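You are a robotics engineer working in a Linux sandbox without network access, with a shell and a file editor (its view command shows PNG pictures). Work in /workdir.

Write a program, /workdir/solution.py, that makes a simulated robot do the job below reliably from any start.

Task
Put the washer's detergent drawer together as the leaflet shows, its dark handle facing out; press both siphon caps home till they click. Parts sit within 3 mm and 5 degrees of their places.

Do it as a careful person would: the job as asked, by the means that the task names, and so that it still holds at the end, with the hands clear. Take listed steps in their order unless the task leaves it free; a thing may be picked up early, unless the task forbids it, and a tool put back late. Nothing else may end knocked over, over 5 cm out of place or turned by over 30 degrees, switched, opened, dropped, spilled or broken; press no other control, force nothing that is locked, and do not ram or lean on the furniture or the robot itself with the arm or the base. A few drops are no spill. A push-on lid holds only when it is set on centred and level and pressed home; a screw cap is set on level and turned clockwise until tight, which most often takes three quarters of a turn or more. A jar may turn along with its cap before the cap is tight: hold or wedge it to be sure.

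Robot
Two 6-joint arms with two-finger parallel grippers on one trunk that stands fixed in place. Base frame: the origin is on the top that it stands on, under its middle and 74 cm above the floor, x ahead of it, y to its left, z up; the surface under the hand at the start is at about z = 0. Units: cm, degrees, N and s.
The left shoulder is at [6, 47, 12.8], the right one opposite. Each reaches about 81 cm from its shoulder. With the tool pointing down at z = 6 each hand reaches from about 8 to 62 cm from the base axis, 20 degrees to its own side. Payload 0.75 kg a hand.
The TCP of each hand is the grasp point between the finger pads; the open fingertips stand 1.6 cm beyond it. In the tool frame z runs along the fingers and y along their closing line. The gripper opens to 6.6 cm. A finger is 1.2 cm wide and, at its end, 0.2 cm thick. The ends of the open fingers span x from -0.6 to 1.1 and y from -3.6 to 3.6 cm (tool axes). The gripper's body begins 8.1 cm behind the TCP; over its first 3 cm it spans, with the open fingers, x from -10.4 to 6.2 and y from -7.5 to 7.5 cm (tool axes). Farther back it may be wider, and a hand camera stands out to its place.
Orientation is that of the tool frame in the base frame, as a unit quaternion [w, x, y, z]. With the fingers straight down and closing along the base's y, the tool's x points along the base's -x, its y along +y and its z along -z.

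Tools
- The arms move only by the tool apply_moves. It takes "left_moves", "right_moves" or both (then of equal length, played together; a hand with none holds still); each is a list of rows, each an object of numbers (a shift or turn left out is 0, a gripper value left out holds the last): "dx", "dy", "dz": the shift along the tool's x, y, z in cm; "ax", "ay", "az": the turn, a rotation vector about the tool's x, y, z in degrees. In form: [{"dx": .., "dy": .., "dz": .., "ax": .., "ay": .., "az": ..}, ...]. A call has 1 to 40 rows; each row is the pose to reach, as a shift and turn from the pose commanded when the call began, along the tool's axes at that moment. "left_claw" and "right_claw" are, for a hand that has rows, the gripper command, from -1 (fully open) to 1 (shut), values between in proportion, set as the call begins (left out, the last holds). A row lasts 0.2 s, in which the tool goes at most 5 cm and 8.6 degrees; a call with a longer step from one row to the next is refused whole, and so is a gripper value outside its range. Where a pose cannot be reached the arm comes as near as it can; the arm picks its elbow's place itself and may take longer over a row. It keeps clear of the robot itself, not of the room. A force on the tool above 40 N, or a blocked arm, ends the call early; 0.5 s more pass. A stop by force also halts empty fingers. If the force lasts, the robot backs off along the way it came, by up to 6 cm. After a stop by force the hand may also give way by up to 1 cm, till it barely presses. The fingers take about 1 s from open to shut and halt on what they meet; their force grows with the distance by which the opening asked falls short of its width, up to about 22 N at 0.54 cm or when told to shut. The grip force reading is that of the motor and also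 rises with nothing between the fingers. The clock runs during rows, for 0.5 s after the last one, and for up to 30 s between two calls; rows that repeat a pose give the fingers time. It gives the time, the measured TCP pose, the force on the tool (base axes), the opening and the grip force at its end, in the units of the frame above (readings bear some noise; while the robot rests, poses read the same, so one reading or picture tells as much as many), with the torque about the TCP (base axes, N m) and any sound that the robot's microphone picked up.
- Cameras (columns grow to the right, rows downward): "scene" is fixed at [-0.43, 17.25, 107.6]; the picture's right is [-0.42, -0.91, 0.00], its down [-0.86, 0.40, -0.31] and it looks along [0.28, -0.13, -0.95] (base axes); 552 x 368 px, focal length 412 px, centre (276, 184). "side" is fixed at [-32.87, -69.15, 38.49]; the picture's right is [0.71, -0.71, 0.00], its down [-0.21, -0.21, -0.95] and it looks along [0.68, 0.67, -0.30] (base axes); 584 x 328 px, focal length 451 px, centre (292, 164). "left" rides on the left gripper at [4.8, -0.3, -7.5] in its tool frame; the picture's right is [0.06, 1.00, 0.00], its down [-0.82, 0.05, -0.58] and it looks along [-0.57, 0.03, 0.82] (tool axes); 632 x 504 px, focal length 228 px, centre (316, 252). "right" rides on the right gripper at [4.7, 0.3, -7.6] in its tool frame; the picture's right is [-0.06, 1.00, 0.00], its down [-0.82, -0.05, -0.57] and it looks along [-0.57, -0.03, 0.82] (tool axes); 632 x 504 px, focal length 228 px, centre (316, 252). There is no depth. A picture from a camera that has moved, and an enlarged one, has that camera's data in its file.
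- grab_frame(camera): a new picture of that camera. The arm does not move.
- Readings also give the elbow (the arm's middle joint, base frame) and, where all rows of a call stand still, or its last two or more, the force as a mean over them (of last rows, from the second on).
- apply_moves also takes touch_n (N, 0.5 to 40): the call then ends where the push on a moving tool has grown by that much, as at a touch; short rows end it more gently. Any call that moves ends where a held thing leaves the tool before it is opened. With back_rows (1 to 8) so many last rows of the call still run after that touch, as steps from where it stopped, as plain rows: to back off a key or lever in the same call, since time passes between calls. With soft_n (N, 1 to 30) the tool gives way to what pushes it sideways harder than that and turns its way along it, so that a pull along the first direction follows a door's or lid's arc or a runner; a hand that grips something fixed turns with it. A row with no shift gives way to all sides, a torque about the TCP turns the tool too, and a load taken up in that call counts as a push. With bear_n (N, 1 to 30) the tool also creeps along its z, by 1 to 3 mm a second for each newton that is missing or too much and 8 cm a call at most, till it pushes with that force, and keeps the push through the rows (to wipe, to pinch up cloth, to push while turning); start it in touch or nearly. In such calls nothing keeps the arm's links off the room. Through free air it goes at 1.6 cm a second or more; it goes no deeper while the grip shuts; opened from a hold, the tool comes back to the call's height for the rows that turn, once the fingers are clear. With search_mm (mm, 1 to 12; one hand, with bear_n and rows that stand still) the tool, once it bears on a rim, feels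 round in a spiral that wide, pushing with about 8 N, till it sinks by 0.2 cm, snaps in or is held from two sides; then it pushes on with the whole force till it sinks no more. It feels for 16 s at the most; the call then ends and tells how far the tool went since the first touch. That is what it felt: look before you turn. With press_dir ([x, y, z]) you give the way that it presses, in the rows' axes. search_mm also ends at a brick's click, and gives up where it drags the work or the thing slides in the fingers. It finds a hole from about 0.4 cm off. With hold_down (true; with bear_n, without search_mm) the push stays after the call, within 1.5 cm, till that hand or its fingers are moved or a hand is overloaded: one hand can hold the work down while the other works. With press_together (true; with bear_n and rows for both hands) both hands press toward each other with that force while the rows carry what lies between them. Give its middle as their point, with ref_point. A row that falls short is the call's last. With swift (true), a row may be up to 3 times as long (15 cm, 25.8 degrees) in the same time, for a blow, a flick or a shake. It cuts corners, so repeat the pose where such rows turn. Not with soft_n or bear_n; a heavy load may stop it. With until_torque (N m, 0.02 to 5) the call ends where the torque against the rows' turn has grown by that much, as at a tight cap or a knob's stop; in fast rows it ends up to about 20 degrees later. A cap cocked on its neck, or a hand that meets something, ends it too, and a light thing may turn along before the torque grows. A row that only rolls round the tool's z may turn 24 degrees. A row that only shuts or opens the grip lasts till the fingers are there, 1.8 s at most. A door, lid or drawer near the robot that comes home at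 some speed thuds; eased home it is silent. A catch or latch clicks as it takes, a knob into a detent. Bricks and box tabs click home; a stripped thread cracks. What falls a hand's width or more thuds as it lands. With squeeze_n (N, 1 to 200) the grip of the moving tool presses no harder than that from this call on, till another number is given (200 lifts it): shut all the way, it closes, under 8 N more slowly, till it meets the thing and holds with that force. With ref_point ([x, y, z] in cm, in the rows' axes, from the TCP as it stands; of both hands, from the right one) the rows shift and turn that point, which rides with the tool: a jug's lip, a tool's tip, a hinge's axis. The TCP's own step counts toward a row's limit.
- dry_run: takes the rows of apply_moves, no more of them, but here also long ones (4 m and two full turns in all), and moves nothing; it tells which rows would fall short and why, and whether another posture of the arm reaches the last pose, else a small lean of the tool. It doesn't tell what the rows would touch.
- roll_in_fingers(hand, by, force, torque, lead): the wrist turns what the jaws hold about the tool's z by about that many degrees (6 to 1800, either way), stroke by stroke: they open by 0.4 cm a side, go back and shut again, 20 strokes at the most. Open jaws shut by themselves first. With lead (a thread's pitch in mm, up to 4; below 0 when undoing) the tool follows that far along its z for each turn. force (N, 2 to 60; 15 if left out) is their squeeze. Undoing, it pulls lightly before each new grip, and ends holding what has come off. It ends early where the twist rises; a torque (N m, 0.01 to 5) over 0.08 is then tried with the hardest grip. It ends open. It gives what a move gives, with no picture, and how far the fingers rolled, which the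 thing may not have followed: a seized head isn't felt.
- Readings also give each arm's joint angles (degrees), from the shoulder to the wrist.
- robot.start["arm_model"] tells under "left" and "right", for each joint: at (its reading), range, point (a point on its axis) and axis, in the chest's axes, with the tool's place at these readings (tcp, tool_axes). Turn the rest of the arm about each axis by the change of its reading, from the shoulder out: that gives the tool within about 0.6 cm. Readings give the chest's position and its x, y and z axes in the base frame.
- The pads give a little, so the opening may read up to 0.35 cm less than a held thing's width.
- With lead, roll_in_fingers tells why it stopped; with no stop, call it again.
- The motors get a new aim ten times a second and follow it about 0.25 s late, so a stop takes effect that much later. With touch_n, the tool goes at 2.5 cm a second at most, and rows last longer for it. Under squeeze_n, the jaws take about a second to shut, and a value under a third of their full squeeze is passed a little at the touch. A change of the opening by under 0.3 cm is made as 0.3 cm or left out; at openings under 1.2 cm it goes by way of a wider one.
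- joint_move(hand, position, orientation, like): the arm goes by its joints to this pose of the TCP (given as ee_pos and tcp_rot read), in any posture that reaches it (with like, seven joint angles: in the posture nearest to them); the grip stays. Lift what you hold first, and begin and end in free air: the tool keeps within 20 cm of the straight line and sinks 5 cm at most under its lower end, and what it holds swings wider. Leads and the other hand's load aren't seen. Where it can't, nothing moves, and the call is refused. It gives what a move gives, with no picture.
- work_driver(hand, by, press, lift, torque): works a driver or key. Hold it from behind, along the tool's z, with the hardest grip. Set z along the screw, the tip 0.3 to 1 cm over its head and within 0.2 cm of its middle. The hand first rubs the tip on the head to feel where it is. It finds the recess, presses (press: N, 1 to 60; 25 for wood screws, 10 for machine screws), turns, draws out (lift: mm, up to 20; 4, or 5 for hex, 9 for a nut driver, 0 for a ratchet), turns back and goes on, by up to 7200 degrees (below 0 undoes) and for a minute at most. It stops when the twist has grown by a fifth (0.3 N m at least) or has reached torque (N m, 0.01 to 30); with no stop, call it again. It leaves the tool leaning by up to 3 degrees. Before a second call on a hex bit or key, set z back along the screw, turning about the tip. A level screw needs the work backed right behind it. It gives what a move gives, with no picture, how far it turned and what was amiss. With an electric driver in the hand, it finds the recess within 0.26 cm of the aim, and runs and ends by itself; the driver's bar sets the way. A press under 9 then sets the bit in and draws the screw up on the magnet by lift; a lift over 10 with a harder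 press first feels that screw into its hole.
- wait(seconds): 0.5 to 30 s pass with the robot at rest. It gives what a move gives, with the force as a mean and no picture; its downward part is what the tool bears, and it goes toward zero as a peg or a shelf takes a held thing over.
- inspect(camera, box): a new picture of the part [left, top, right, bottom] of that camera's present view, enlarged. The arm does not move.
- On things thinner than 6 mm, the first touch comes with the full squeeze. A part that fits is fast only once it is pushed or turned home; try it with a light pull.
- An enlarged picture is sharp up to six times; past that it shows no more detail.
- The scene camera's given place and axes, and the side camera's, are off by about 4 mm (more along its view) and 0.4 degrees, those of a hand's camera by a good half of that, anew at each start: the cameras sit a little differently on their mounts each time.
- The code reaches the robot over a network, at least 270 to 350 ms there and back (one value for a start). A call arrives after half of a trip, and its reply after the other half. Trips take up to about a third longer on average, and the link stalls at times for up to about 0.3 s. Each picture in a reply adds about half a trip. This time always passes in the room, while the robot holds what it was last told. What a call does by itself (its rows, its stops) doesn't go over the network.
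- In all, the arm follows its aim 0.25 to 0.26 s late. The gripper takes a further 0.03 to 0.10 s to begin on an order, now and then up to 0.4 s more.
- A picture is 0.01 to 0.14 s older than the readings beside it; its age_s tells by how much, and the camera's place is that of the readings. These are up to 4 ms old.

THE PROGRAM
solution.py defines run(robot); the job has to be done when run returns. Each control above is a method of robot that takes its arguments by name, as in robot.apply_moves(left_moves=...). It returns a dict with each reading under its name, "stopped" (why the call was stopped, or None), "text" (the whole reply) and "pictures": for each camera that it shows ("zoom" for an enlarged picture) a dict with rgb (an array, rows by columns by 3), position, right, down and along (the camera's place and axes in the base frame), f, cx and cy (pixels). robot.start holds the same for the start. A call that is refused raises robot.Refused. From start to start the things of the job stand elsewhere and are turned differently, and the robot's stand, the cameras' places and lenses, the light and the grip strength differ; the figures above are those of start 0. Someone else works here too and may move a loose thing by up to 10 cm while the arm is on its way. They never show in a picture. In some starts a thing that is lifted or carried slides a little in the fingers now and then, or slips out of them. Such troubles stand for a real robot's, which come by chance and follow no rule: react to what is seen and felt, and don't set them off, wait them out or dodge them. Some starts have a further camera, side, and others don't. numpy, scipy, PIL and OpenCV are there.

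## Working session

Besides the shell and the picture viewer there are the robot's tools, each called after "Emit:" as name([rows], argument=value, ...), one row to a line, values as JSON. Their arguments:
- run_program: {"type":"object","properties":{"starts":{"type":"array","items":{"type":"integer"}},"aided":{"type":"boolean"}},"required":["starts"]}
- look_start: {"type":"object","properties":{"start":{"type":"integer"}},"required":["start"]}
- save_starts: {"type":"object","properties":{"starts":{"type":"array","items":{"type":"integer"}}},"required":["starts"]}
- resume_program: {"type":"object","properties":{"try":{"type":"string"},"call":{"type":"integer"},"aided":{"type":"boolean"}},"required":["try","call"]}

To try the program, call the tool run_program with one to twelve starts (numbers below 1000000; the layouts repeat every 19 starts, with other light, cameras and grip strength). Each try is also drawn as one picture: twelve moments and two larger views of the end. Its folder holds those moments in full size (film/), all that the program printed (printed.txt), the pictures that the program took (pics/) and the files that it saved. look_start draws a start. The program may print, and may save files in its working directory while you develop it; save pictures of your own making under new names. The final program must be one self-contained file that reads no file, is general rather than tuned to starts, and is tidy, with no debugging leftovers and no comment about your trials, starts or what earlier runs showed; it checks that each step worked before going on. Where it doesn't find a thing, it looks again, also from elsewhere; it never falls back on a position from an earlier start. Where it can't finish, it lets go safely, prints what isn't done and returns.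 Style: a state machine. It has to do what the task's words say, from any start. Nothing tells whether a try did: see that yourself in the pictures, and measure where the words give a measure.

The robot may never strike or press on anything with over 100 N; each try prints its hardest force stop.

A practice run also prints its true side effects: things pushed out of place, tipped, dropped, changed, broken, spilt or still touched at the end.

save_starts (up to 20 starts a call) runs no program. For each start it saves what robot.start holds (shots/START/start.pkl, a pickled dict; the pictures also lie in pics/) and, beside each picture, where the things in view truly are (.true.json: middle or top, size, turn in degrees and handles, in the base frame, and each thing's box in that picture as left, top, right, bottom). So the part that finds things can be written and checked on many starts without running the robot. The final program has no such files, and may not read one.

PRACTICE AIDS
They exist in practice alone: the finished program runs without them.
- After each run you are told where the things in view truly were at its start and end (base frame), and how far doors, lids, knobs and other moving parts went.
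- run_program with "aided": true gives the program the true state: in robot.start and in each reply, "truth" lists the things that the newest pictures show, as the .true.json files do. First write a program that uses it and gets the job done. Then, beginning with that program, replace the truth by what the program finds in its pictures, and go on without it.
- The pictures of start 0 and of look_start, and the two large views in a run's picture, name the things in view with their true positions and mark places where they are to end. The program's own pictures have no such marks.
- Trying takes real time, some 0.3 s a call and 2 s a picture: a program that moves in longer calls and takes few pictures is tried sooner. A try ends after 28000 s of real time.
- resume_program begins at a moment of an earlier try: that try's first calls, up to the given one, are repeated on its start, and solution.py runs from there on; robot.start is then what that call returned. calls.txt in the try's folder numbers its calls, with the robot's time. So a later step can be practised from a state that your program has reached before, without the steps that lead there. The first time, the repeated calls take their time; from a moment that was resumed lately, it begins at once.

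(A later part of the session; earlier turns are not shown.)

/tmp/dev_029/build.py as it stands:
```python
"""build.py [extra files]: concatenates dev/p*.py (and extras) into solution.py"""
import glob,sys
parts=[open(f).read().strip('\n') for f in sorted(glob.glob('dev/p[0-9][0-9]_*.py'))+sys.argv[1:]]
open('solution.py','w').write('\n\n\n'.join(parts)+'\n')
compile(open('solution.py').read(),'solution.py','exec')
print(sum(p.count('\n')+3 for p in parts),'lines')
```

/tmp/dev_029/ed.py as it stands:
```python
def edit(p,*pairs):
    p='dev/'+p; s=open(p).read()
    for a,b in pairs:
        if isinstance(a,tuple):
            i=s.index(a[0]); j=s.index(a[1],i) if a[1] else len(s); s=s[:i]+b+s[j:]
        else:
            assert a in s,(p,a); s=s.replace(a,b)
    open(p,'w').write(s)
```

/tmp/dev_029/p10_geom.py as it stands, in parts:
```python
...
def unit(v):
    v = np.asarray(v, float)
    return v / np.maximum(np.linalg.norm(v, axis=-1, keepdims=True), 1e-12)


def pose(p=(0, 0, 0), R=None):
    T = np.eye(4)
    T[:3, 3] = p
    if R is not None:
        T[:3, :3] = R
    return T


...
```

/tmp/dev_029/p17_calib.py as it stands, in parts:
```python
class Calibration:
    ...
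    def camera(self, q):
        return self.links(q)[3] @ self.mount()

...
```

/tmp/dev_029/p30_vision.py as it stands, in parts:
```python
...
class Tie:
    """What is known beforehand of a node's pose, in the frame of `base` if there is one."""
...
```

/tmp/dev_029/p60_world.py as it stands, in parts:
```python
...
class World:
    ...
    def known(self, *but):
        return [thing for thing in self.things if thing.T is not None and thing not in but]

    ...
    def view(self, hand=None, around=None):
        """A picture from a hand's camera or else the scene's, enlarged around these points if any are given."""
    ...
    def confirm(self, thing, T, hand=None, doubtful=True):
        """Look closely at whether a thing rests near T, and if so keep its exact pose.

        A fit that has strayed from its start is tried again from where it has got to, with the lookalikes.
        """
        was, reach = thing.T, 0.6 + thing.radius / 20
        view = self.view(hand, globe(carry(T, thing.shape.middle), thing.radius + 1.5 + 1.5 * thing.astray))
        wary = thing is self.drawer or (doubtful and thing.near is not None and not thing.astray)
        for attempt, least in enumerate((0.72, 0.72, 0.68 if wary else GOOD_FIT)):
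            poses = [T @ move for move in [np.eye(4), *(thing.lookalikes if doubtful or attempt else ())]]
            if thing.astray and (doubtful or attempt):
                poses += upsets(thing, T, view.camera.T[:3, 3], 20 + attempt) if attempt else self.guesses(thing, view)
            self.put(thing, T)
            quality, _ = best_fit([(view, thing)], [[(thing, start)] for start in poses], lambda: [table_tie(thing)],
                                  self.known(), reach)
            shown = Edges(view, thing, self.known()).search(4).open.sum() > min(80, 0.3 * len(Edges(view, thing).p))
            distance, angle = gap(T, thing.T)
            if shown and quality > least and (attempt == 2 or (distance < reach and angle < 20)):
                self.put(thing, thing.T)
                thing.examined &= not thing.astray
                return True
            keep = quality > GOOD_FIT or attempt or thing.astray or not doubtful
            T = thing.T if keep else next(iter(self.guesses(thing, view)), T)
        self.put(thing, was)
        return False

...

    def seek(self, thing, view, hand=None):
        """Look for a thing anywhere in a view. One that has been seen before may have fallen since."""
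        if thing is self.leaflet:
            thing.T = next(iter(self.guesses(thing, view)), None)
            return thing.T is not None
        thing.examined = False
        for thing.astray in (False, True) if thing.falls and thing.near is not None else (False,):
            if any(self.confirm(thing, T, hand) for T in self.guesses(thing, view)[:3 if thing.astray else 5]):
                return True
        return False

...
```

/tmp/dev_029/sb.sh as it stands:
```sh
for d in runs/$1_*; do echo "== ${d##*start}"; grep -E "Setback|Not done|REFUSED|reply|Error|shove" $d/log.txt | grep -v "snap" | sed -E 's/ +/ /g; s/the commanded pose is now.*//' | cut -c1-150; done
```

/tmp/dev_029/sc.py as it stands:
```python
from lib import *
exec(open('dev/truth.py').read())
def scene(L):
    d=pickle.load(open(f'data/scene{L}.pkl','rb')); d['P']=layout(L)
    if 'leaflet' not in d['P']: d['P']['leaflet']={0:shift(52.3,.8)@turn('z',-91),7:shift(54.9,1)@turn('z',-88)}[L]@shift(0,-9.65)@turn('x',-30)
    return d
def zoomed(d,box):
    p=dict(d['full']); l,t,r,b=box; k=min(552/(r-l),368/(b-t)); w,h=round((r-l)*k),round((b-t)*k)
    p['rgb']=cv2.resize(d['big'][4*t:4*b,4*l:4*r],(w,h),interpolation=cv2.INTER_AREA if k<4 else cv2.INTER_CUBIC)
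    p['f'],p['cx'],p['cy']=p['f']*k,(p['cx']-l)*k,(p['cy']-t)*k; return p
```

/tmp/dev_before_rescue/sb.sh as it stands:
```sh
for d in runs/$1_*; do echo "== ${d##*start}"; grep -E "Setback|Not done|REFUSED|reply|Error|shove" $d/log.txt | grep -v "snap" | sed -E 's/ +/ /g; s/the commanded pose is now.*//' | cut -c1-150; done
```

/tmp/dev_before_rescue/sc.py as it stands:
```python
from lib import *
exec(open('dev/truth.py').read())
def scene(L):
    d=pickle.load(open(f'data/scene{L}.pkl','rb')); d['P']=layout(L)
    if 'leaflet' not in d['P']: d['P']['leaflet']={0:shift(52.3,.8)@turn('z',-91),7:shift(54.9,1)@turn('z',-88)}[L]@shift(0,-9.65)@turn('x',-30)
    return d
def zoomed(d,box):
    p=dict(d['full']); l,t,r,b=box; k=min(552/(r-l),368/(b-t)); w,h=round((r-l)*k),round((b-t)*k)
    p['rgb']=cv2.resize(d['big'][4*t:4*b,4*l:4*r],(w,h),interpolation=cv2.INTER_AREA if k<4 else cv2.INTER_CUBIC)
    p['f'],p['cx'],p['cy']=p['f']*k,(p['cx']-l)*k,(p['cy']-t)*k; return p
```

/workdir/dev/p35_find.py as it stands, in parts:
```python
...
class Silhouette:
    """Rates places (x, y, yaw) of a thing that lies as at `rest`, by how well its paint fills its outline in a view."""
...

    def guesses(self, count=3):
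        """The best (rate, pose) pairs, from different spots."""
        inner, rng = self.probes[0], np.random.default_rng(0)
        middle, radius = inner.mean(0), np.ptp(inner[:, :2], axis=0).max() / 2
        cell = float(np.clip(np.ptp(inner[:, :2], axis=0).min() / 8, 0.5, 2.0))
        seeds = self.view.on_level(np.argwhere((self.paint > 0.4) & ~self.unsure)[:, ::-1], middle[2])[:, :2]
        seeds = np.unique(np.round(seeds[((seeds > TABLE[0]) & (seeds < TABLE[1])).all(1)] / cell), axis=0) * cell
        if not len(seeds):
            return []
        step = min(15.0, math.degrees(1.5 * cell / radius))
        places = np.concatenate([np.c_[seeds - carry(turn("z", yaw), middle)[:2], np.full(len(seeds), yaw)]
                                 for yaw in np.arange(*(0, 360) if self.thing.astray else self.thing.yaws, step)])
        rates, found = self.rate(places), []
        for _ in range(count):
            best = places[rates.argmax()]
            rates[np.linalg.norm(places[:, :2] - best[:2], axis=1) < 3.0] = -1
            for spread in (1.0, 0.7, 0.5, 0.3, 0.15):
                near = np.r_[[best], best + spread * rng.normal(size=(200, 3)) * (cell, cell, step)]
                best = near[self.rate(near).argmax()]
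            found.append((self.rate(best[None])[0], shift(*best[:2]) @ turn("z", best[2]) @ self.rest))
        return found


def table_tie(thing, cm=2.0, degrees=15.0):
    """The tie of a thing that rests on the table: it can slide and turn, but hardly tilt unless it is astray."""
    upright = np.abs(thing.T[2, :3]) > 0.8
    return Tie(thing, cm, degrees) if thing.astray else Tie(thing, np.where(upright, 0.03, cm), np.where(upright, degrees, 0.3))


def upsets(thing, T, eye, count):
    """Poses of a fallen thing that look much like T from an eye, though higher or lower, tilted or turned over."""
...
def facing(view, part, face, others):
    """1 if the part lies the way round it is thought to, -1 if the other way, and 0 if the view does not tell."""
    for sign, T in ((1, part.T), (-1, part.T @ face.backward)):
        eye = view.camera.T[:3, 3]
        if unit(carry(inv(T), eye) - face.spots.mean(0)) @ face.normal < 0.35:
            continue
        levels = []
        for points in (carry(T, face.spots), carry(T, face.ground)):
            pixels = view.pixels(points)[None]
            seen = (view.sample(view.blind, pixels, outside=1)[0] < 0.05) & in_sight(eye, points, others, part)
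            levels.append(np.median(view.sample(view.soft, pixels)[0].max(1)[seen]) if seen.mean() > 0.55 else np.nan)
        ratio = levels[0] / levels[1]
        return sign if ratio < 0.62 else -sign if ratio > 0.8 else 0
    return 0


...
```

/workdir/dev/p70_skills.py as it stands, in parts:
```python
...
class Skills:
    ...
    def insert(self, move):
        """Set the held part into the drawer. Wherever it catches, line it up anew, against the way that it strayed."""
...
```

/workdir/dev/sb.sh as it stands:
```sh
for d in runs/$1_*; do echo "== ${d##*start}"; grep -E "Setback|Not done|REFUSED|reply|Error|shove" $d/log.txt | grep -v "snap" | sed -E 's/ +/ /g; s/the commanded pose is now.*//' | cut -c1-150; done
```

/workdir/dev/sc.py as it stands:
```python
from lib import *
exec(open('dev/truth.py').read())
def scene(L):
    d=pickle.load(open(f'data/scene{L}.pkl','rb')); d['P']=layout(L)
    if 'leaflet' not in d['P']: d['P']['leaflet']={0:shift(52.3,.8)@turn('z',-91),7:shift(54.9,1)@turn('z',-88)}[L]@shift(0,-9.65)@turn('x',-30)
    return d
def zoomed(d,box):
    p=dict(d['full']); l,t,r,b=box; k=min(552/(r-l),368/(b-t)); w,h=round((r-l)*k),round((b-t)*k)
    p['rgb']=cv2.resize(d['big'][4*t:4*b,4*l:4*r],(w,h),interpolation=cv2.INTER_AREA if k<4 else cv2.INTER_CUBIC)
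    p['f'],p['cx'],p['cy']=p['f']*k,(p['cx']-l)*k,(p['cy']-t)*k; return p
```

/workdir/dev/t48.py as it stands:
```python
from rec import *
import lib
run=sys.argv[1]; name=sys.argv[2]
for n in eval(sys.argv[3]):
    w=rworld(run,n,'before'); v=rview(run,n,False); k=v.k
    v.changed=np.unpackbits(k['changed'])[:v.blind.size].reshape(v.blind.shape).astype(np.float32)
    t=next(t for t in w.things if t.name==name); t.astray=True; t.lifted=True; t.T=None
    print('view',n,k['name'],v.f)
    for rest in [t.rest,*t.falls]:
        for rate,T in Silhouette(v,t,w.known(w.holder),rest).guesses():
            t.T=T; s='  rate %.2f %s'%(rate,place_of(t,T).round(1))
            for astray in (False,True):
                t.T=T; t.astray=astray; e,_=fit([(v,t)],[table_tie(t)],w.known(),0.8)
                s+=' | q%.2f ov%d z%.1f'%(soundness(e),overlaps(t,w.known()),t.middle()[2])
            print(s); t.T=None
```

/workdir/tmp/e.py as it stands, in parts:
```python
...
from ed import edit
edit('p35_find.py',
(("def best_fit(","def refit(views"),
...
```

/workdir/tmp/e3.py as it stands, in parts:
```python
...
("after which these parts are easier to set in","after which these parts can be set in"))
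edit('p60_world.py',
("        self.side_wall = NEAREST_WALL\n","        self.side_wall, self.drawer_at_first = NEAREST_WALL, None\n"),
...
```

View /workdir/tmp/a.png

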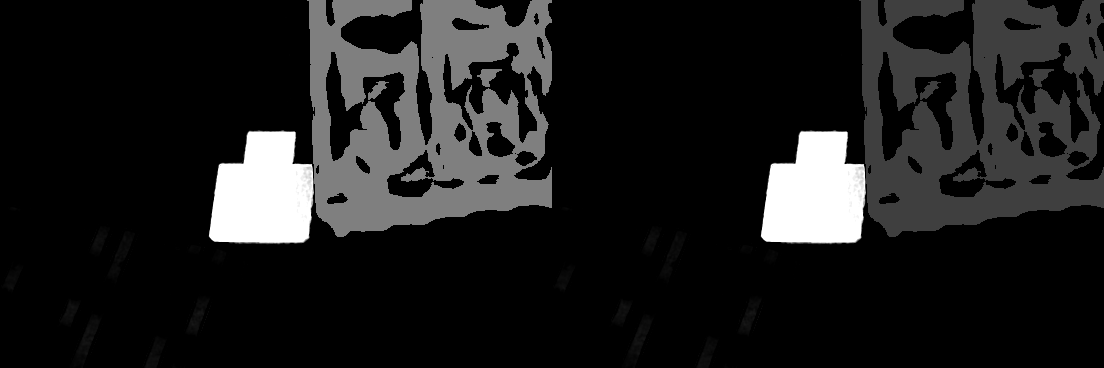

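```bash
cd /workdir && python - <<'E'
import sys; sys.path.insert(0,'dev')
from ed import edit
edit('p35_find.py',
 ('''    def guesses(self, count=3):
        """The best (rate, pose) pairs, from different spots."""''','''    def guesses(self):
        """The best (rate, pose) pairs, from different spots or, for a thing that is astray, with different yaws."""'''),
 ('''        for _ in range(count):
            best = places[rates.argmax()]
            rates[np.linalg.norm(places[:, :2] - best[:2], axis=1) < 3.0] = -1
''','''        for _ in range(6 if self.thing.astray else 3):
            best = places[rates.argmax()]
            alike = np.cos(np.radians(places[:, 2] - best[2])) > (0.8 if self.thing.astray else -2)
            rates[alike & (np.linalg.norm(places[:, :2] - best[:2], axis=1) < 3.0)] = -1
'''),
 ('''    return Tie(thing, cm, degrees) if thing.astray else Tie(thing, np.where(upright, 0.03, cm), np.where(upright, degrees, 0.3))
''','''    sink, tilt = (0.3, degrees) if thing.astray else (0.03, 0.3)
    return Tie(thing, np.where(upright, sink, cm), np.where(upright, degrees, tilt))
'''))
edit('p60_world.py',
 ('''        thing.examined = False
        for thing.astray in (False, True) if thing.falls and thing.near is not None else (False,):
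''','''        thing.examined, cases = False, [False]
        if thing.falls and thing.near is not None:
            cases = [True, False] if self.looks_fallen(thing, view) else [False, True]
        for thing.astray in cases:
'''),
 ('''    def seek(self, thing, view, hand=None):''','''    def looks_fallen(self, thing, view):
        """Whether a thing's paint fills the outline of a fall much better than that of its usual rest."""
        thing.astray = True
        silhouettes = [Silhouette(view, thing, self.known(self.holder), rest) for rest in (thing.rest, *thing.falls)]
        usual, *fallen = (max((rate for rate, _ in some.guesses()), default=0) for some in silhouettes)
        return max(fallen) > usual + 0.15

    def seek(self, thing, view, hand=None):'''))
E
cat dev/lib.py | head -20; time python dev/t48.py 030_start113 gate "[176]"; python dev/t48.py 030_start7 gate "[150]"
```

```text
import glob,os,pickle,sys,json,time
from PIL import Image,ImageDraw
_d=os.path.dirname(os.path.abspath(__file__))
for _f in sorted(glob.glob(_d+'/p[0-9][0-9]_*.py')):
    exec(compile(open(_f).read(),_f,'exec'))
if os.path.exists('tmp/a.png'): os.remove('tmp/a.png')
np.set_printoptions(precision=2,suppress=True,linewidth=170)
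def draw(view,edges,k=2,text='',crop=None):
    im=cv2.resize(view.rgb.clip(0,255).astype(np.uint8),None,fx=k,fy=k,interpolation=cv2.INTER_CUBIC)
    for e in edges:
        if e.view is not view or not len(e.p): continue
        u=view.pixels(carry(e.part.T,e.p))
        if hasattr(e,'found'):
            ok=((np.abs(e.misfit()[0])<2*e.sharpness()[:,None])*e.weight).max(1)>0.2; op=e.open
        else: ok=op=np.ones(len(u),bool)
        for q,o,v in zip(u,ok,op):
            cv2.circle(im,tuple(np.round(((q+.5)*k-.5)*16).astype(int)),16,(0,255,255) if o else (255,0,0) if v else (255,0,255),-1,cv2.LINE_AA,4)
    if crop is not None: im=np.ascontiguousarray(im[int(crop[1]*k):int(crop[3]*k),int(crop[0]*k):int(crop[2]*k)])
    if text: cv2.putText(im,text,(5,20),0,0.6,(255,255,0),2)
    return im
view 176 scene 1382.0
  rate 0.82 [18.3 11.5 17.4] | q0.14 ov0 z3.7 | q0.11 ov0 z3.7
  rate 0.83 [ 18.4  12.5 -48.6] | q0.08 ov0 z3.7 | q0.11 ov0 z3.7
  rate 0.83 [ 18.7  12.6 137.1] | q0.09 ov0 z3.7 | q0.11 ov0 z3.6
  rate 0.81 [  18.3   11.5 -164.9] | q0.07 ov0 z3.7 | q0.10 ov0 z3.7
  rate 0.80 [  17.5   12.6 -141.2] | q0.10 ov0 z3.7 | q0.08 ov0 z3.7
  rate 0.82 [17.5 12.6 37.5] | q0.12 ov0 z3.7 | q0.09 ov0 z3.7
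  rate 0.82 [21.7 10.3 43.7] | q0.12 ov0 z0.1 | q0.12 ov0 z0.2
  rate 0.78 [ 22.6  14.6 111.9] | q0.11 ov0 z0.2 | q0.11 ov0 z0.5
  rate 0.77 [ 16.   11.1 -59.8] | q0.18 ov0 z0.2 | q0.12 ov0 z-0.0
  rate 0.88 [  16.3   13.6 -101.7] | q0.94 ov0 z0.1 | q0.95 ov0 z-0.1
  rate 0.77 [ 19.1   8.8 -10.9] | q0.35 ov0 z0.2 | q0.40 ov1 z-0.7
  rate 0.73 [ 20.3  16.3 173.5] | q0.43 ov0 z0.1 | q0.43 ov0 z1.4
view 150 scene 1515.0
  rate 0.66 [26.4 10.5 83.8] | q0.24 ov0 z3.7 | q0.19 ov0 z3.5
  rate 0.61 [24.6  9.4 -9.5] | q0.31 ov0 z3.7 | q0.09 ov0 z3.7
  rate 0.65 [ 26.3  10.6 -94.6] | q0.17 ov0 z3.7 | q0.20 ov0 z3.6
  rate 0.61 [ 24.4   9.2 167.5] | q0.30 ov0 z3.7 | q0.09 ov0 z3.7
  rate 0.62 [ 24.4   9.2 165.5] | q0.30 ov0 z3.7 | q0.09 ov0 z3.7
  rate 0.66 [26.3 10.6 89.4] | q0.16 ov0 z3.7 | q0.18 ov0 z3.6
  rate 0.64 [  24.5   14.6 -167.4] | q0.20 ov1 z0.2 | q0.16 ov1 z0.1
  rate 0.64 [ 27.8  14.5 147.6] | q0.30 ov1 z0.1 | q0.30 ov1 z0.2
  rate 0.67 [ 24.8   8.1 -19.9] | q0.88 ov1 z0.1 | q0.91 ov1 z-0.2
  rate 0.60 [  22.1   13.4 -114.9] | q0.45 ov0 z0.2 | q0.33 ov0 z0.3
  rate 0.63 [ 29.3  12.6 114.1] | q0.13 ov1 z0.1 | q0.14 ov1 z0.2
  rate 0.67 [ 24.5   8.2 -23.6] | q0.88 ov1 z0.1 | q0.89 ov1 z-0.2
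real	0m1.011s
user	0m1.099s
sys	0m0.077s
```

```bash
cd /workdir && python - <<'E'
import sys; sys.path.insert(0,'dev')
from ed import edit
edit('p60_world.py',
 ('''            if thing.astray and (doubtful or attempt):
                poses += upsets(thing, T, view.camera.T[:3, 3], 20 + attempt) if attempt else self.guesses(thing, view)
''','''            if thing.astray and attempt:
                poses += upsets(thing, T, eye, 20 + attempt)
            elif thing.astray and doubtful:
                poses += [pose(up * unit(eye - G[:3, 3])) @ G for G in self.guesses(thing, view) for up in (0, 1.5, 3)]
'''),
 ('''        wary = thing is self.drawer or''','''        eye = view.camera.T[:3, 3]
        wary = thing is self.drawer or'''))
E
python dev/t17.py "range(19)" 2>&1 | tail -22 | cut -c1-150; python dev/build.py dev/x_debug.py
```

```text
0 dr.99 dr.99 fa.76 so.86 bl.96 ga.81 bl.92 gr.94 ri.93 le.86 []  12 4s
1 dr.97 fa.83 so.94 bl.72 ga.95 bl.83 gr.96 ri.95 le.94 []  12 5s
2 dr.96 dr.96 fa.90 so.76 bl.87 ga.92 bl.93 gr.88 ri.89 le.83 []  12 3s
3 dr.94 fa.92 so.95 bl.94 ga.88 bl.93 gr.96 ri.90 le.92 []  12 3s
4 dr.98 fa.78 so.88 bl.96 ga.85 bl.93 gr.93 ri.89 le.88 []  12 3s
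5 dr.99 dr.99 fa.70 fa.82 so.94 bl.89 ga.88 bl.78 gr.87 ri.94 le.89 []  12 3s
6 dr.98 fa.89 so.94 bl.93 ga.87 bl.87 gr.81 ri.87 le.87 []  blue cap 0.7 -89 12 2s
7 dr.88 fa.94 so.77 bl.90 ga.93 bl.70 bl.70 bl.70 gr.95 ri.95 le.92 []  12 3s
8 dr.87 dr.87 fa.82 so.94 bl.91 ga.89 bl.95 gr.96 ri.85 le.88 []  12 3s
9 dr.99 fa.98 so.93 bl.91 ga.96 bl.95 gr.96 ri.95 le.96 []  12 3s
10 dr.84 fa.81 so.86 bl.98 ga.86 bl.88 gr.79 ri.89 le.94 []  12 4s
11 dr.97 fa.93 so.91 bl.91 ga.96 bl.92 gr.96 ri.95 le.96 []  12 3s
12 dr.90 fa.95 so.77 bl.96 bl.96 ga.88 bl.96 gr.95 ri.89 le.94 []  12 2s
13 dr.89 dr.89 fa.75 so.96 bl.83 ga.84 bl.96 gr.90 ri.94 le.92 []  12 3s
14 dr.98 fa.84 so.96 bl.91 ga.04 ga.04 ga.04 ga.84 bl.95 gr.95 ri.86 le.88 []  14 3s
15 dr.89 dr.89 fa.87 so.91 so.90 bl.88 ga.88 bl.96 gr.68 gr.68 gr.68 ri.93 le.95 []  12 4s
16 dr.99 dr.98 fa.95 so.97 bl.98 ga.94 bl.95 gr.96 ri.95 le.95 []  12 3s
17 dr.99 dr.99 fa.90 so.95 bl.87 bl.88 ga.90 bl.86 gr.95 ri.88 le.90 []  12 2s
18 dr.96 fa.89 so.91 bl.95 ga.91 bl.61 bl.64 bl.64 gr.92 ri.96 le.94 []  12 4s
2520 lines
```

```bash
cd /workdir && cat dev/t17.py; cp dev/t17.py /tmp/dev_029/t17.py 2>/dev/null; python /tmp/dev_029/t17.py "[6]" | cut -c1-150; ls shots | tr '\n' ' '
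```

```text
from sc import *
class Fake:
    def __init__(s,d,L):
        s.d=d; s.n=0; s.start=dict(d['reply']); st=pickle.load(open(f'shots/{L}/start.pkl','rb'))
        s.start['pictures']=dict(st['pictures'],scene=d['full'])
    def grab_frame(s,camera): s.n+=1; return dict(s.start,pictures={'scene':s.d['full']})
    def inspect(s,camera,box): s.n+=1; return dict(s.start,pictures={'zoom':zoomed(s.d,box)})
_bf=best_fit
def best_fit(pairs,*a,**k):
    q=_bf(pairs,*a,**k); Q.append('%s%.2f'%(pairs[0][1].name[:2],q[0]))
    if q[0]<0.72 or (L==0 and 'dr' in Q[-1]): ims.append(draw(pairs[0][0],[Edges(*pairs[0],a[2]).search(4)],1,f'{L} {Q[-1]}'))
    return q
import lib; lib.best_fit=best_fit
ims=[]
for L in eval(sys.argv[1]):
    d=scene(L); P=d['P']; t0=time.time(); r=Fake(d,L); w=World(r); Q=[]; miss=w.survey(); s=''
    for t in w.known(w.holder):
        names=[n for n in P if 'divider' in n] if 'divider' in t.name else [t.name]
        e=min(np.linalg.norm(carry(P[n],t.shape.middle)-t.middle()) for n in names); a=place_of(t,t.T)[2]-place_of(t,P[names[0]])[2]; a=wrap(a) if t.name in('drawer','leaflet') else wrap(2*a)/2
        if e>2 or abs(a)>2 : s+=' %s %.1f %.0f'%(t.name,e,a)
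    print(L,' '.join(Q).replace('0.','.'),[m.name for m in miss],s,r.n,'%.0fs'%(time.time()-t0))
sheet(ims[:12],4,w=470)
6 dr.98 fa.89 so.94 bl.93 ga.87 bl.87 gr.81 ri.87 le.87 []  blue cap 0.7 -89 12 2s
0 1 10 11 12 13 14 15 16 17 18 2 3 4 5 500 501 502 503 504 505 506 507 508 509 510 511 512 513 514 515 516 517 518 519 6 7 8 9 Traceback (most recent call last):
  File "/tmp/dev_029/t17.py", line 22, in <module>
    sheet(ims[:12],4,w=470)
    ~~~~~^^^^^^^^^^^^^^^^^^
  File "/tmp/dev_029/lib.py", line 23, in sheet
    h=max(i.shape[0] for i in ims); w=max(i.shape[1] for i in ims); rows=(len(ims)+cols-1)//cols
ValueError: max() iterable argument is empty
```

Emit:
run_program(starts=[114,115,116,117,118,119,120,121,122,123,124,125])

```text
start 114: the program ran to its end; ended at 1278 s after 571 calls; force stops 0; side effects: none; picture: runs/031_start114/film.png
truly, at the start (base frame, cm): detergent drawer body middle [21.8, -3.4, 2.2], turned -67.0 degrees; divider wall middle [25.0, 21.8, 3.7], turned -85.0 degrees; divider wall middle [25.7, 12.8, 3.7], turned -85.0 degrees; liquid gate middle [25.4, 17.3, 3.7], turned -85.0 degrees; softener insert middle [24.2, -33.2, 2.9], turned -7.0 degrees; bleach insert middle [46.3, -31.1, 2.9], turned -148.0 degrees; drawer fascia middle [27.1, -23.1, 3.0], turned 1.0 degrees; blue siphon cap middle [39.0, 10.0, 1.1], turned -75.0 degrees; green siphon cap middle [8.5, -27.1, 1.1], turned 56.0 degrees; leaflet middle [52.3, 0.8, 13.3], turned -91.0 degrees; slotted holder middle [25.4, 17.3, 1.1], turned -85.0 degrees
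truly, at the end (base frame, cm): detergent drawer body middle [22.1, -3.6, 2.2], turned -67.0 degrees; divider wall middle [22.0, -0.7, 3.3], turned 113.0 degrees; divider wall middle [24.1, -5.7, 3.3], turned -67.0 degrees; liquid gate middle [21.7, 2.4, 3.3], turned 23.0 degrees; softener insert middle [19.3, -4.8, 3.3], turned -67.0 degrees; bleach insert middle [21.6, -9.9, 3.3], turned 113.0 degrees; drawer fascia middle [12.8, -7.6, 3.8], turned -67.0 degrees; blue siphon cap middle [28.7, -0.7, 3.2], turned 49.0 degrees; green siphon cap middle [30.9, -5.8, 3.2], turned -15.0 degrees; slotted holder middle [25.3, 17.4, 1.1], turned -86.0 degrees
calls 571 real 1892 seated 8

start 115: the program ran to its end; ended at 1236 s after 545 calls; force stops 0; side effects: none; picture: runs/031_start115/film.png
truly, at the start (base frame, cm): detergent drawer body middle [23.5, -0.2, 2.2], turned -81.0 degrees; divider wall middle [24.3, 27.0, 3.7], turned -110.0 degrees; divider wall middle [21.2, 18.6, 3.7], turned -110.0 degrees; liquid gate middle [22.7, 22.8, 3.7], turned -110.0 degrees; softener insert middle [20.2, -37.7, 2.9], turned -6.0 degrees; bleach insert middle [-1.2, -17.5, 2.9], turned 96.0 degrees; drawer fascia middle [13.5, -24.5, 3.0], turned -90.0 degrees; blue siphon cap middle [6.6, -10.5, 1.1], turned -29.0 degrees; green siphon cap middle [28.0, -21.5, 1.1], turned -174.0 degrees; leaflet middle [48.6, 7.4, 13.3], turned -88.0 degrees; slotted holder middle [22.7, 22.8, 1.1], turned -110.0 degrees
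truly, at the end (base frame, cm): detergent drawer body middle [24.0, -0.5, 2.2], turned -81.0 degrees; divider wall middle [25.5, -3.0, 3.3], turned -81.0 degrees; divider wall middle [24.7, 2.4, 3.3], turned 99.0 degrees; liquid gate middle [25.2, 5.5, 3.3], turned -171.0 degrees; softener insert middle [21.1, -0.8, 3.3], turned -81.0 degrees; bleach insert middle [21.9, -6.5, 3.3], turned 99.0 degrees; drawer fascia middle [14.0, -2.0, 3.8], turned -81.0 degrees; blue siphon cap middle [31.2, 0.6, 3.2], turned -50.0 degrees; green siphon cap middle [32.0, -4.8, 3.2], turned 102.0 degrees; slotted holder middle [22.7, 23.2, 1.1], turned -110.0 degrees
calls 545 real 1816 seated 8

start 116: the program ran to its end; ended at 1393 s after 618 calls; force stops 0; side effects: none; picture: runs/031_start116/film.png
truly, at the start (base frame, cm): detergent drawer body middle [18.8, 2.9, 2.2], turned -94.0 degrees; divider wall middle [10.6, 26.3, 3.7], turned -63.0 degrees; divider wall middle [14.7, 18.3, 3.7], turned -63.0 degrees; liquid gate middle [12.6, 22.3, 3.7], turned -63.0 degrees; softener insert middle [4.6, -18.9, 2.9], turned -61.0 degrees; bleach insert middle [23.5, -17.1, 2.9], turned 38.0 degrees; drawer fascia middle [36.6, -27.9, 3.0], turned -174.0 degrees; blue siphon cap middle [13.8, -27.0, 1.1], turned -91.0 degrees; green siphon cap middle [30.5, -15.2, 1.1], turned 92.0 degrees; leaflet middle [44.1, 3.0, 13.3], turned -90.0 degrees; slotted holder middle [12.6, 22.3, 1.1], turned -63.0 degrees
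truly, at the end (base frame, cm): detergent drawer body middle [20.2, -1.6, 2.2], turned -74.0 degrees; divider wall middle [20.5, 1.3, 3.3], turned -74.0 degrees; divider wall middle [22.0, -4.0, 3.3], turned -74.0 degrees; liquid gate middle [20.6, 4.4, 3.3], turned 16.0 degrees; softener insert middle [17.4, -2.6, 3.3], turned 106.0 degrees; bleach insert middle [18.9, -7.7, 3.3], turned 106.0 degrees; drawer fascia middle [10.5, -4.4, 3.8], turned -74.0 degrees; blue siphon cap middle [27.2, 0.4, 3.2], turned -1.0 degrees; green siphon cap middle [28.7, -4.9, 3.2], turned -52.0 degrees; slotted holder middle [12.4, 22.8, 1.1], turned -63.0 degrees
calls 618 real 2041 seated 8

start 117: the program ran to its end; ended at 1206 s after 561 calls; force stops 0; side effects: none; picture: runs/031_start117/film.png
truly, at the start (base frame, cm): detergent drawer body middle [32.4, 1.2, 2.2], turned 87.0 degrees; divider wall middle [33.2, 24.5, 3.7], turned -87.0 degrees; divider wall middle [33.6, 15.5, 3.7], turned -87.0 degrees; liquid gate middle [33.4, 20.0, 3.7], turned -87.0 degrees; softener insert middle [39.4, -13.7, 2.9], turned -175.0 degrees; bleach insert middle [30.6, -18.6, 2.9], turned -66.0 degrees; drawer fascia middle [11.5, -27.6, 3.0], turned -9.0 degrees; blue siphon cap middle [26.8, -32.1, 1.1], turned 149.0 degrees; green siphon cap middle [42.6, -26.1, 1.1], turned 12.0 degrees; leaflet middle [56.8, -1.6, 13.3], turned -91.0 degrees; slotted holder middle [33.4, 20.0, 1.1], turned -87.0 degrees
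truly, at the end (base frame, cm): detergent drawer body middle [32.4, 1.1, 2.2], turned 86.0 degrees; divider wall middle [31.3, -1.6, 3.3], turned 86.0 degrees; divider wall middle [31.6, 3.8, 3.3], turned -94.0 degrees; liquid gate middle [30.1, -4.6, 3.3], turned 176.0 degrees; softener insert middle [35.4, 1.0, 3.3], turned 87.0 degrees; bleach insert middle [35.7, 6.4, 3.3], turned -93.0 degrees; drawer fascia middle [42.6, 0.5, 3.8], turned 86.0 degrees; blue siphon cap middle [25.2, 1.5, 3.2], turned -58.0 degrees; green siphon cap middle [25.6, 7.0, 3.2], turned -43.0 degrees; slotted holder middle [33.3, 20.1, 1.1], turned -87.0 degrees
calls 561 real 1714 seated 8

start 118: the program ran to its end; ended at 1225 s after 547 calls; force stops 0; side effects: none; picture: runs/031_start118/film.png
truly, at the start (base frame, cm): detergent drawer body middle [22.7, -3.0, 2.2], turned -172.0 degrees; divider wall middle [31.5, 24.8, 3.7], turned -70.0 degrees; divider wall middle [34.5, 16.3, 3.7], turned -70.0 degrees; liquid gate middle [33.0, 20.5, 3.7], turned -70.0 degrees; softener insert middle [41.9, -19.8, 2.9], turned -36.0 degrees; bleach insert middle [38.4, -38.9, 2.9], turned 119.0 degrees; drawer fascia middle [25.3, -19.8, 3.0], turned 11.0 degrees; blue siphon cap middle [46.8, -38.0, 1.1], turned -129.0 degrees; green siphon cap middle [36.6, -29.7, 1.1], turned 104.0 degrees; slotted holder middle [33.0, 20.5, 1.1], turned -70.0 degrees; leaflet middle [59.2, 3.9, 13.3], turned -89.0 degrees
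truly, at the end (base frame, cm): detergent drawer body middle [23.1, -3.3, 2.2], turned -172.0 degrees; divider wall middle [25.9, -3.9, 3.3], turned 8.0 degrees; divider wall middle [20.5, -4.8, 3.3], turned 8.0 degrees; liquid gate middle [29.0, -4.6, 3.3], turned 98.0 degrees; softener insert middle [22.7, -0.3, 3.3], turned 8.0 degrees; bleach insert middle [17.2, -1.1, 3.3], turned -172.0 degrees; drawer fascia middle [21.7, 6.7, 3.8], turned -172.0 degrees; blue siphon cap middle [24.0, -10.5, 3.2], turned 114.0 degrees; green siphon cap middle [18.6, -11.2, 3.2], turned -12.0 degrees; slotted holder middle [32.8, 20.9, 1.1], turned -70.0 degrees
calls 547 real 1753 seated 8

start 119: the program ran to its end; ended at 1126 s after 519 calls; force stops 0; side effects: none; picture: runs/031_start119/film.png
truly, at the start (base frame, cm): detergent drawer body middle [36.2, 3.2, 2.2], turned -96.0 degrees; divider wall middle [40.1, 28.6, 3.7], turned -100.0 degrees; divider wall middle [38.6, 19.7, 3.7], turned -100.0 degrees; liquid gate middle [39.3, 24.1, 3.7], turned -100.0 degrees; softener insert middle [34.7, -13.4, 2.9], turned -97.0 degrees; bleach insert middle [32.7, -20.8, 2.9], turned 95.0 degrees; drawer fascia middle [23.5, -21.4, 3.0], turned -109.0 degrees; blue siphon cap middle [48.5, -22.8, 1.1], turned 62.0 degrees; green siphon cap middle [45.7, -11.8, 1.1], turned 114.0 degrees; slotted holder middle [39.3, 24.1, 1.1], turned -100.0 degrees; leaflet middle [64.4, 6.3, 13.3], turned -90.0 degrees
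truly, at the end (base frame, cm): detergent drawer body middle [36.4, 3.4, 2.2], turned -96.0 degrees; divider wall middle [37.6, 6.0, 3.3], turned -96.0 degrees; divider wall middle [37.2, 0.5, 3.3], turned -96.0 degrees; liquid gate middle [39.0, 8.8, 3.3], turned -5.0 degrees; softener insert middle [33.4, 3.6, 3.3], turned 84.0 degrees; bleach insert middle [32.9, -1.8, 3.3], turned -96.0 degrees; drawer fascia middle [26.3, 4.4, 3.8], turned -96.0 degrees; blue siphon cap middle [43.6, 2.7, 3.2], turned -148.0 degrees; green siphon cap middle [43.0, -2.8, 3.2], turned -76.0 degrees; slotted holder middle [39.3, 24.3, 1.1], turned -100.0 degrees
calls 519 real 1620 seated 8

start 120: the program ran to its end; ended at 1099 s after 519 calls; force stops 0; side effects: none; picture: runs/031_start120/film.png
truly, at the start (base frame, cm): detergent drawer body middle [29.7, 2.8, 2.2], turned -88.0 degrees; divider wall middle [34.3, 27.2, 3.7], turned -52.0 degrees; divider wall middle [39.9, 20.1, 3.7], turned -52.0 degrees; liquid gate middle [37.1, 23.6, 3.7], turned -52.0 degrees; softener insert middle [47.0, -7.4, 2.9], turned 86.0 degrees; bleach insert middle [43.8, -20.6, 2.9], turned 45.0 degrees; drawer fascia middle [29.1, -18.6, 3.0], turned 7.0 degrees; blue siphon cap middle [22.2, -8.7, 1.0], turned -131.0 degrees; green siphon cap middle [47.1, 4.4, 1.1], turned -124.0 degrees; slotted holder middle [37.1, 23.6, 1.1], turned -52.0 degrees; leaflet middle [63.7, 5.2, 13.3], turned -90.0 degrees
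truly, at the end (base frame, cm): detergent drawer body middle [29.8, 2.8, 2.2], turned -88.0 degrees; divider wall middle [30.9, 5.5, 3.3], turned 92.0 degrees; divider wall middle [31.0, 0.1, 3.3], turned 92.0 degrees; liquid gate middle [31.7, 8.7, 3.3], turned -178.0 degrees; softener insert middle [26.9, 2.7, 3.3], turned 92.0 degrees; bleach insert middle [27.1, -2.7, 3.3], turned -88.0 degrees; drawer fascia middle [19.7, 2.5, 3.8], turned -88.0 degrees; blue siphon cap middle [37.1, 3.1, 3.2], turned -79.0 degrees; green siphon cap middle [37.3, -2.4, 3.2], turned -54.0 degrees; slotted holder middle [36.8, 24.0, 1.1], turned -51.0 degrees
calls 519 real 1655 seated 8

start 121: the program ran to its end; ended at 1642 s after 762 calls; force stops 0; side effects: none; picture: runs/031_start121/film.png
truly, at the start (base frame, cm): detergent drawer body middle [27.5, -2.3, 2.2], turned -103.0 degrees; divider wall middle [29.0, 23.5, 3.7], turned -107.0 degrees; divider wall middle [26.3, 14.9, 3.7], turned -107.0 degrees; liquid gate middle [27.6, 19.2, 3.7], turned -107.0 degrees; softener insert middle [2.8, -11.3, 2.9], turned -64.0 degrees; bleach insert middle [54.5, -28.1, 2.9], turned 136.0 degrees; drawer fascia middle [28.1, -31.1, 3.0], turned -87.0 degrees; blue siphon cap middle [35.2, -18.9, 1.1], turned -103.0 degrees; green siphon cap middle [42.4, -25.8, 1.1], turned -82.0 degrees; leaflet middle [54.9, 1.0, 13.3], turned -88.0 degrees; slotted holder middle [27.6, 19.2, 1.1], turned -107.0 degrees
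truly, at the end (base frame, cm): detergent drawer body middle [29.0, -2.8, 2.2], turned -106.0 degrees; divider wall middle [29.3, -5.7, 3.3], turned 74.0 degrees; divider wall middle [30.8, -0.5, 3.3], turned 74.0 degrees; liquid gate middle [32.6, 2.1, 3.3], turned 164.0 degrees; softener insert middle [26.2, -2.0, 3.3], turned 74.0 degrees; bleach insert middle [24.6, -7.3, 3.3], turned 74.0 degrees; drawer fascia middle [19.3, 0.0, 3.8], turned -107.0 degrees; blue siphon cap middle [35.9, -4.8, 3.2], turned -58.0 degrees; green siphon cap middle [34.4, -10.1, 3.2], turned -29.0 degrees; slotted holder middle [27.6, 19.4, 1.1], turned -106.0 degrees
calls 762 real 2543 seated 8

start 122: the program ran to its end; ended at 1414 s after 626 calls; force stops 0; side effects: none; picture: runs/031_start122/film.png
truly, at the start (base frame, cm): detergent drawer body middle [21.0, 7.5, 2.2], turned -116.0 degrees; divider wall middle [33.3, 35.2, 3.7], turned -62.0 degrees; divider wall middle [37.5, 27.3, 3.7], turned -62.0 degrees; liquid gate middle [35.4, 31.3, 3.7], turned -62.0 degrees; softener insert middle [6.4, -10.5, 2.9], turned 40.0 degrees; bleach insert middle [32.8, -21.8, 2.9], turned -55.0 degrees; drawer fascia middle [37.8, -9.4, 3.0], turned -3.0 degrees; blue siphon cap middle [40.1, 0.2, 1.1], turned -11.0 degrees; green siphon cap middle [42.4, -17.1, 1.1], turned -170.0 degrees; leaflet middle [59.1, 8.0, 13.3], turned -90.0 degrees; slotted holder middle [35.4, 31.3, 1.1], turned -62.0 degrees
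truly, at the end (base frame, cm): detergent drawer body middle [21.1, 7.3, 2.2], turned -116.0 degrees; divider wall middle [23.3, 9.3, 3.3], turned -116.0 degrees; divider wall middle [20.9, 4.4, 3.3], turned 64.0 degrees; liquid gate middle [25.5, 11.5, 3.3], turned -26.0 degrees; softener insert middle [18.5, 8.5, 3.3], turned -116.0 degrees; bleach insert middle [16.1, 3.6, 3.3], turned 64.0 degrees; drawer fascia middle [12.0, 11.7, 3.8], turned -116.0 degrees; blue siphon cap middle [27.6, 4.2, 3.2], turned -26.0 degrees; green siphon cap middle [25.2, -0.8, 3.2], turned -79.0 degrees; slotted holder middle [35.0, 31.6, 1.1], turned -62.0 degrees
calls 626 real 1973 seated 8

start 123: the program ran to its end; ended at 1216 s after 522 calls; force stops 0; side effects: none; picture: runs/031_start123/film.png
truly, at the start (base frame, cm): detergent drawer body middle [21.8, -2.0, 2.2], turned -77.0 degrees; divider wall middle [24.0, 25.5, 3.7], turned -97.0 degrees; divider wall middle [22.8, 16.6, 3.7], turned -97.0 degrees; liquid gate middle [23.4, 21.1, 3.7], turned -97.0 degrees; softener insert middle [44.6, -13.2, 2.9], turned -84.0 degrees; bleach insert middle [33.0, -34.9, 2.9], turned 53.0 degrees; drawer fascia middle [19.8, -29.8, 3.0], turned -124.0 degrees; blue siphon cap middle [36.8, 16.3, 1.1], turned -70.0 degrees; green siphon cap middle [36.2, -25.2, 1.1], turned 118.0 degrees; slotted holder middle [23.4, 21.1, 1.1], turned -97.0 degrees; leaflet middle [59.2, 7.0, 13.3], turned -90.0 degrees
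truly, at the end (base frame, cm): detergent drawer body middle [22.1, -2.0, 2.2], turned -77.0 degrees; divider wall middle [22.5, 0.9, 3.3], turned -77.0 degrees; divider wall middle [23.8, -4.4, 3.3], turned -77.0 degrees; liquid gate middle [22.8, 4.0, 3.3], turned -167.0 degrees; softener insert middle [19.2, -2.5, 3.3], turned -77.0 degrees; bleach insert middle [20.5, -7.9, 3.3], turned -77.0 degrees; drawer fascia middle [12.3, -4.2, 3.8], turned -77.0 degrees; blue siphon cap middle [29.2, -0.3, 3.2], turned -65.0 degrees; green siphon cap middle [30.4, -5.7, 3.2], turned -77.0 degrees; slotted holder middle [23.3, 21.4, 1.1], turned -98.0 degrees
calls 522 real 1815 seated 8

start 124: the program ran to its end; ended at 1308 s after 622 calls; force stops 0; side effects: none; picture: runs/031_start124/film.png
truly, at the start (base frame, cm): detergent drawer body middle [22.6, -0.9, 2.2], turned -98.0 degrees; divider wall middle [27.4, 21.6, 3.7], turned -92.0 degrees; divider wall middle [27.0, 12.6, 3.7], turned -92.0 degrees; liquid gate middle [27.2, 17.1, 3.7], turned -92.0 degrees; softener insert middle [54.8, -21.2, 2.9], turned -82.0 degrees; bleach insert middle [46.8, -32.7, 2.9], turned 155.0 degrees; drawer fascia middle [17.1, -29.5, 3.0], turned 166.0 degrees; blue siphon cap middle [41.4, 6.1, 1.1], turned 97.0 degrees; green siphon cap middle [31.6, -19.0, 1.1], turned 68.0 degrees; leaflet middle [55.5, 8.7, 13.3], turned -90.0 degrees; slotted holder middle [27.2, 17.1, 1.1], turned -92.0 degrees
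truly, at the end (base frame, cm): detergent drawer body middle [26.1, -2.4, 2.2], turned -113.0 degrees; divider wall middle [28.1, -0.3, 3.3], turned 67.0 degrees; divider wall middle [26.1, -5.3, 3.3], turned 67.0 degrees; liquid gate middle [30.3, 2.1, 3.3], turned 157.0 degrees; softener insert middle [23.4, -1.2, 3.3], turned -113.0 degrees; bleach insert middle [21.4, -6.2, 3.3], turned 67.0 degrees; drawer fascia middle [16.9, 1.6, 3.8], turned -113.0 degrees; blue siphon cap middle [32.8, -5.3, 3.2], turned 27.0 degrees; green siphon cap middle [30.6, -10.4, 3.2], turned -108.0 degrees; slotted holder middle [27.1, 17.3, 1.1], turned -92.0 degrees
calls 622 real 1936 seated 8

start 125: the program ran to its end; ended at 1128 s after 516 calls; force stops 0; side effects: none; picture: runs/031_start125/film.png
truly, at the start (base frame, cm): detergent drawer body middle [31.1, 4.1, 2.2], turned -94.0 degrees; divider wall middle [29.8, 28.1, 3.7], turned -106.0 degrees; divider wall middle [27.3, 19.4, 3.7], turned -106.0 degrees; liquid gate middle [28.5, 23.7, 3.7], turned -106.0 degrees; softener insert middle [39.4, -15.5, 2.9], turned 89.0 degrees; bleach insert middle [33.0, -30.3, 2.9], turned -136.0 degrees; drawer fascia middle [10.0, -14.5, 3.0], turned -33.0 degrees; blue siphon cap middle [24.4, -16.3, 1.1], turned 100.0 degrees; green siphon cap middle [32.1, -10.2, 1.1], turned -177.0 degrees; leaflet middle [54.1, 3.0, 13.3], turned -90.0 degrees; slotted holder middle [28.5, 23.7, 1.1], turned -106.0 degrees
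truly, at the end (base frame, cm): detergent drawer body middle [31.1, 4.1, 2.2], turned -94.0 degrees; divider wall middle [32.4, 6.7, 3.3], turned 86.0 degrees; divider wall middle [32.0, 1.3, 3.3], turned -94.0 degrees; liquid gate middle [33.5, 9.6, 3.3], turned -4.0 degrees; softener insert middle [28.1, 4.2, 3.3], turned 86.0 degrees; bleach insert middle [27.8, -1.3, 3.3], turned 86.0 degrees; drawer fascia middle [21.0, 4.8, 3.8], turned -94.0 degrees; blue siphon cap middle [38.3, 3.6, 3.2], turned 94.0 degrees; green siphon cap middle [38.0, -1.9, 3.2], turned -55.0 degrees; slotted holder middle [28.5, 23.9, 1.1], turned -106.0 degrees
calls 516 real 1699 seated 8
```

```bash
cd /workdir; ls runs/031_start114 | grep -v '^v[0-9]' | tr '\n' ' '; ls dev | tr '\n' ' '; echo; bash dev/sb.sh 031 | cut -c1-400; for d in runs/031_*; do echo -n "$(grep -c "'snap'" $d/log.txt) "; done
```

```text
arm.pkl calls.txt film film.png log.txt pics printed.txt solution.py views.pkl bak21 build.py dr.sh ed.py lg.sh lib.py meas0.py misses.py mos.py old_020.py old_021.py old_022.py p00_head.py p10_geom.py p15_kin.py p17_calib.py p20_shapes.py p25_things.py p30_vision.py p35_find.py p40_room.py p45_hand.py p50_plan.py p60_world.py p70_skills.py p80_machine.py rec.py sb.sh sc.py seatrel.py sheetlog.py slides.py t1.py t10.py t11.py t12.py t13.py t14.py t15.py t16.py t17.py t18.py t2.py t20.py t21.py t22.py t23.py t24.py t25.py t26.py t27.py t28.py t29.py t3.py t30.py t31.py t32.py t33.py t34.py t35.py t36.py t37.py t38.py t39.py t4.py t40.py t41.py t42.py t43.py t44.py t45.py t46.py t47.py t48.py t49.py t5.py t6.py t7.py t8.py t9.py truth.py vs.py x_base.py x_collect.py x_debug.py x_drop.py x_dry.py x_repeat.py x_servo.py 
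== 114
 374 804 Setback: the softener insert is not where it was.
== 115
 145 346 Setback: the green cap is not where it was.
== 116
 448 974 TAKE shove drawer left cost 5.4 lean 0>0
 518 1148 TAKE shove drawer left cost 4.9 lean 0>0
== 117
== 118
 95 234 Setback: the blue cap is not where it was.
== 119
== 120
== 121
 486 1092 reply apply_moves {'stopped in row 7 (right hand)': 'the held thing left the tool; 
 486 1094 Setback: the right arm was stopped: stopped in row 7 (right hand): the held thing left the tool; 
 686 1483 Setback: the fascia does not go in.
== 122
 73 182 Setback: the blue cap is not where it was.
== 123
== 124
 531 1108 TAKE shove drawer left cost 1.7 lean 0>0
== 125
2 2 2 2 2 2 2 2 2 2 2 2 
```

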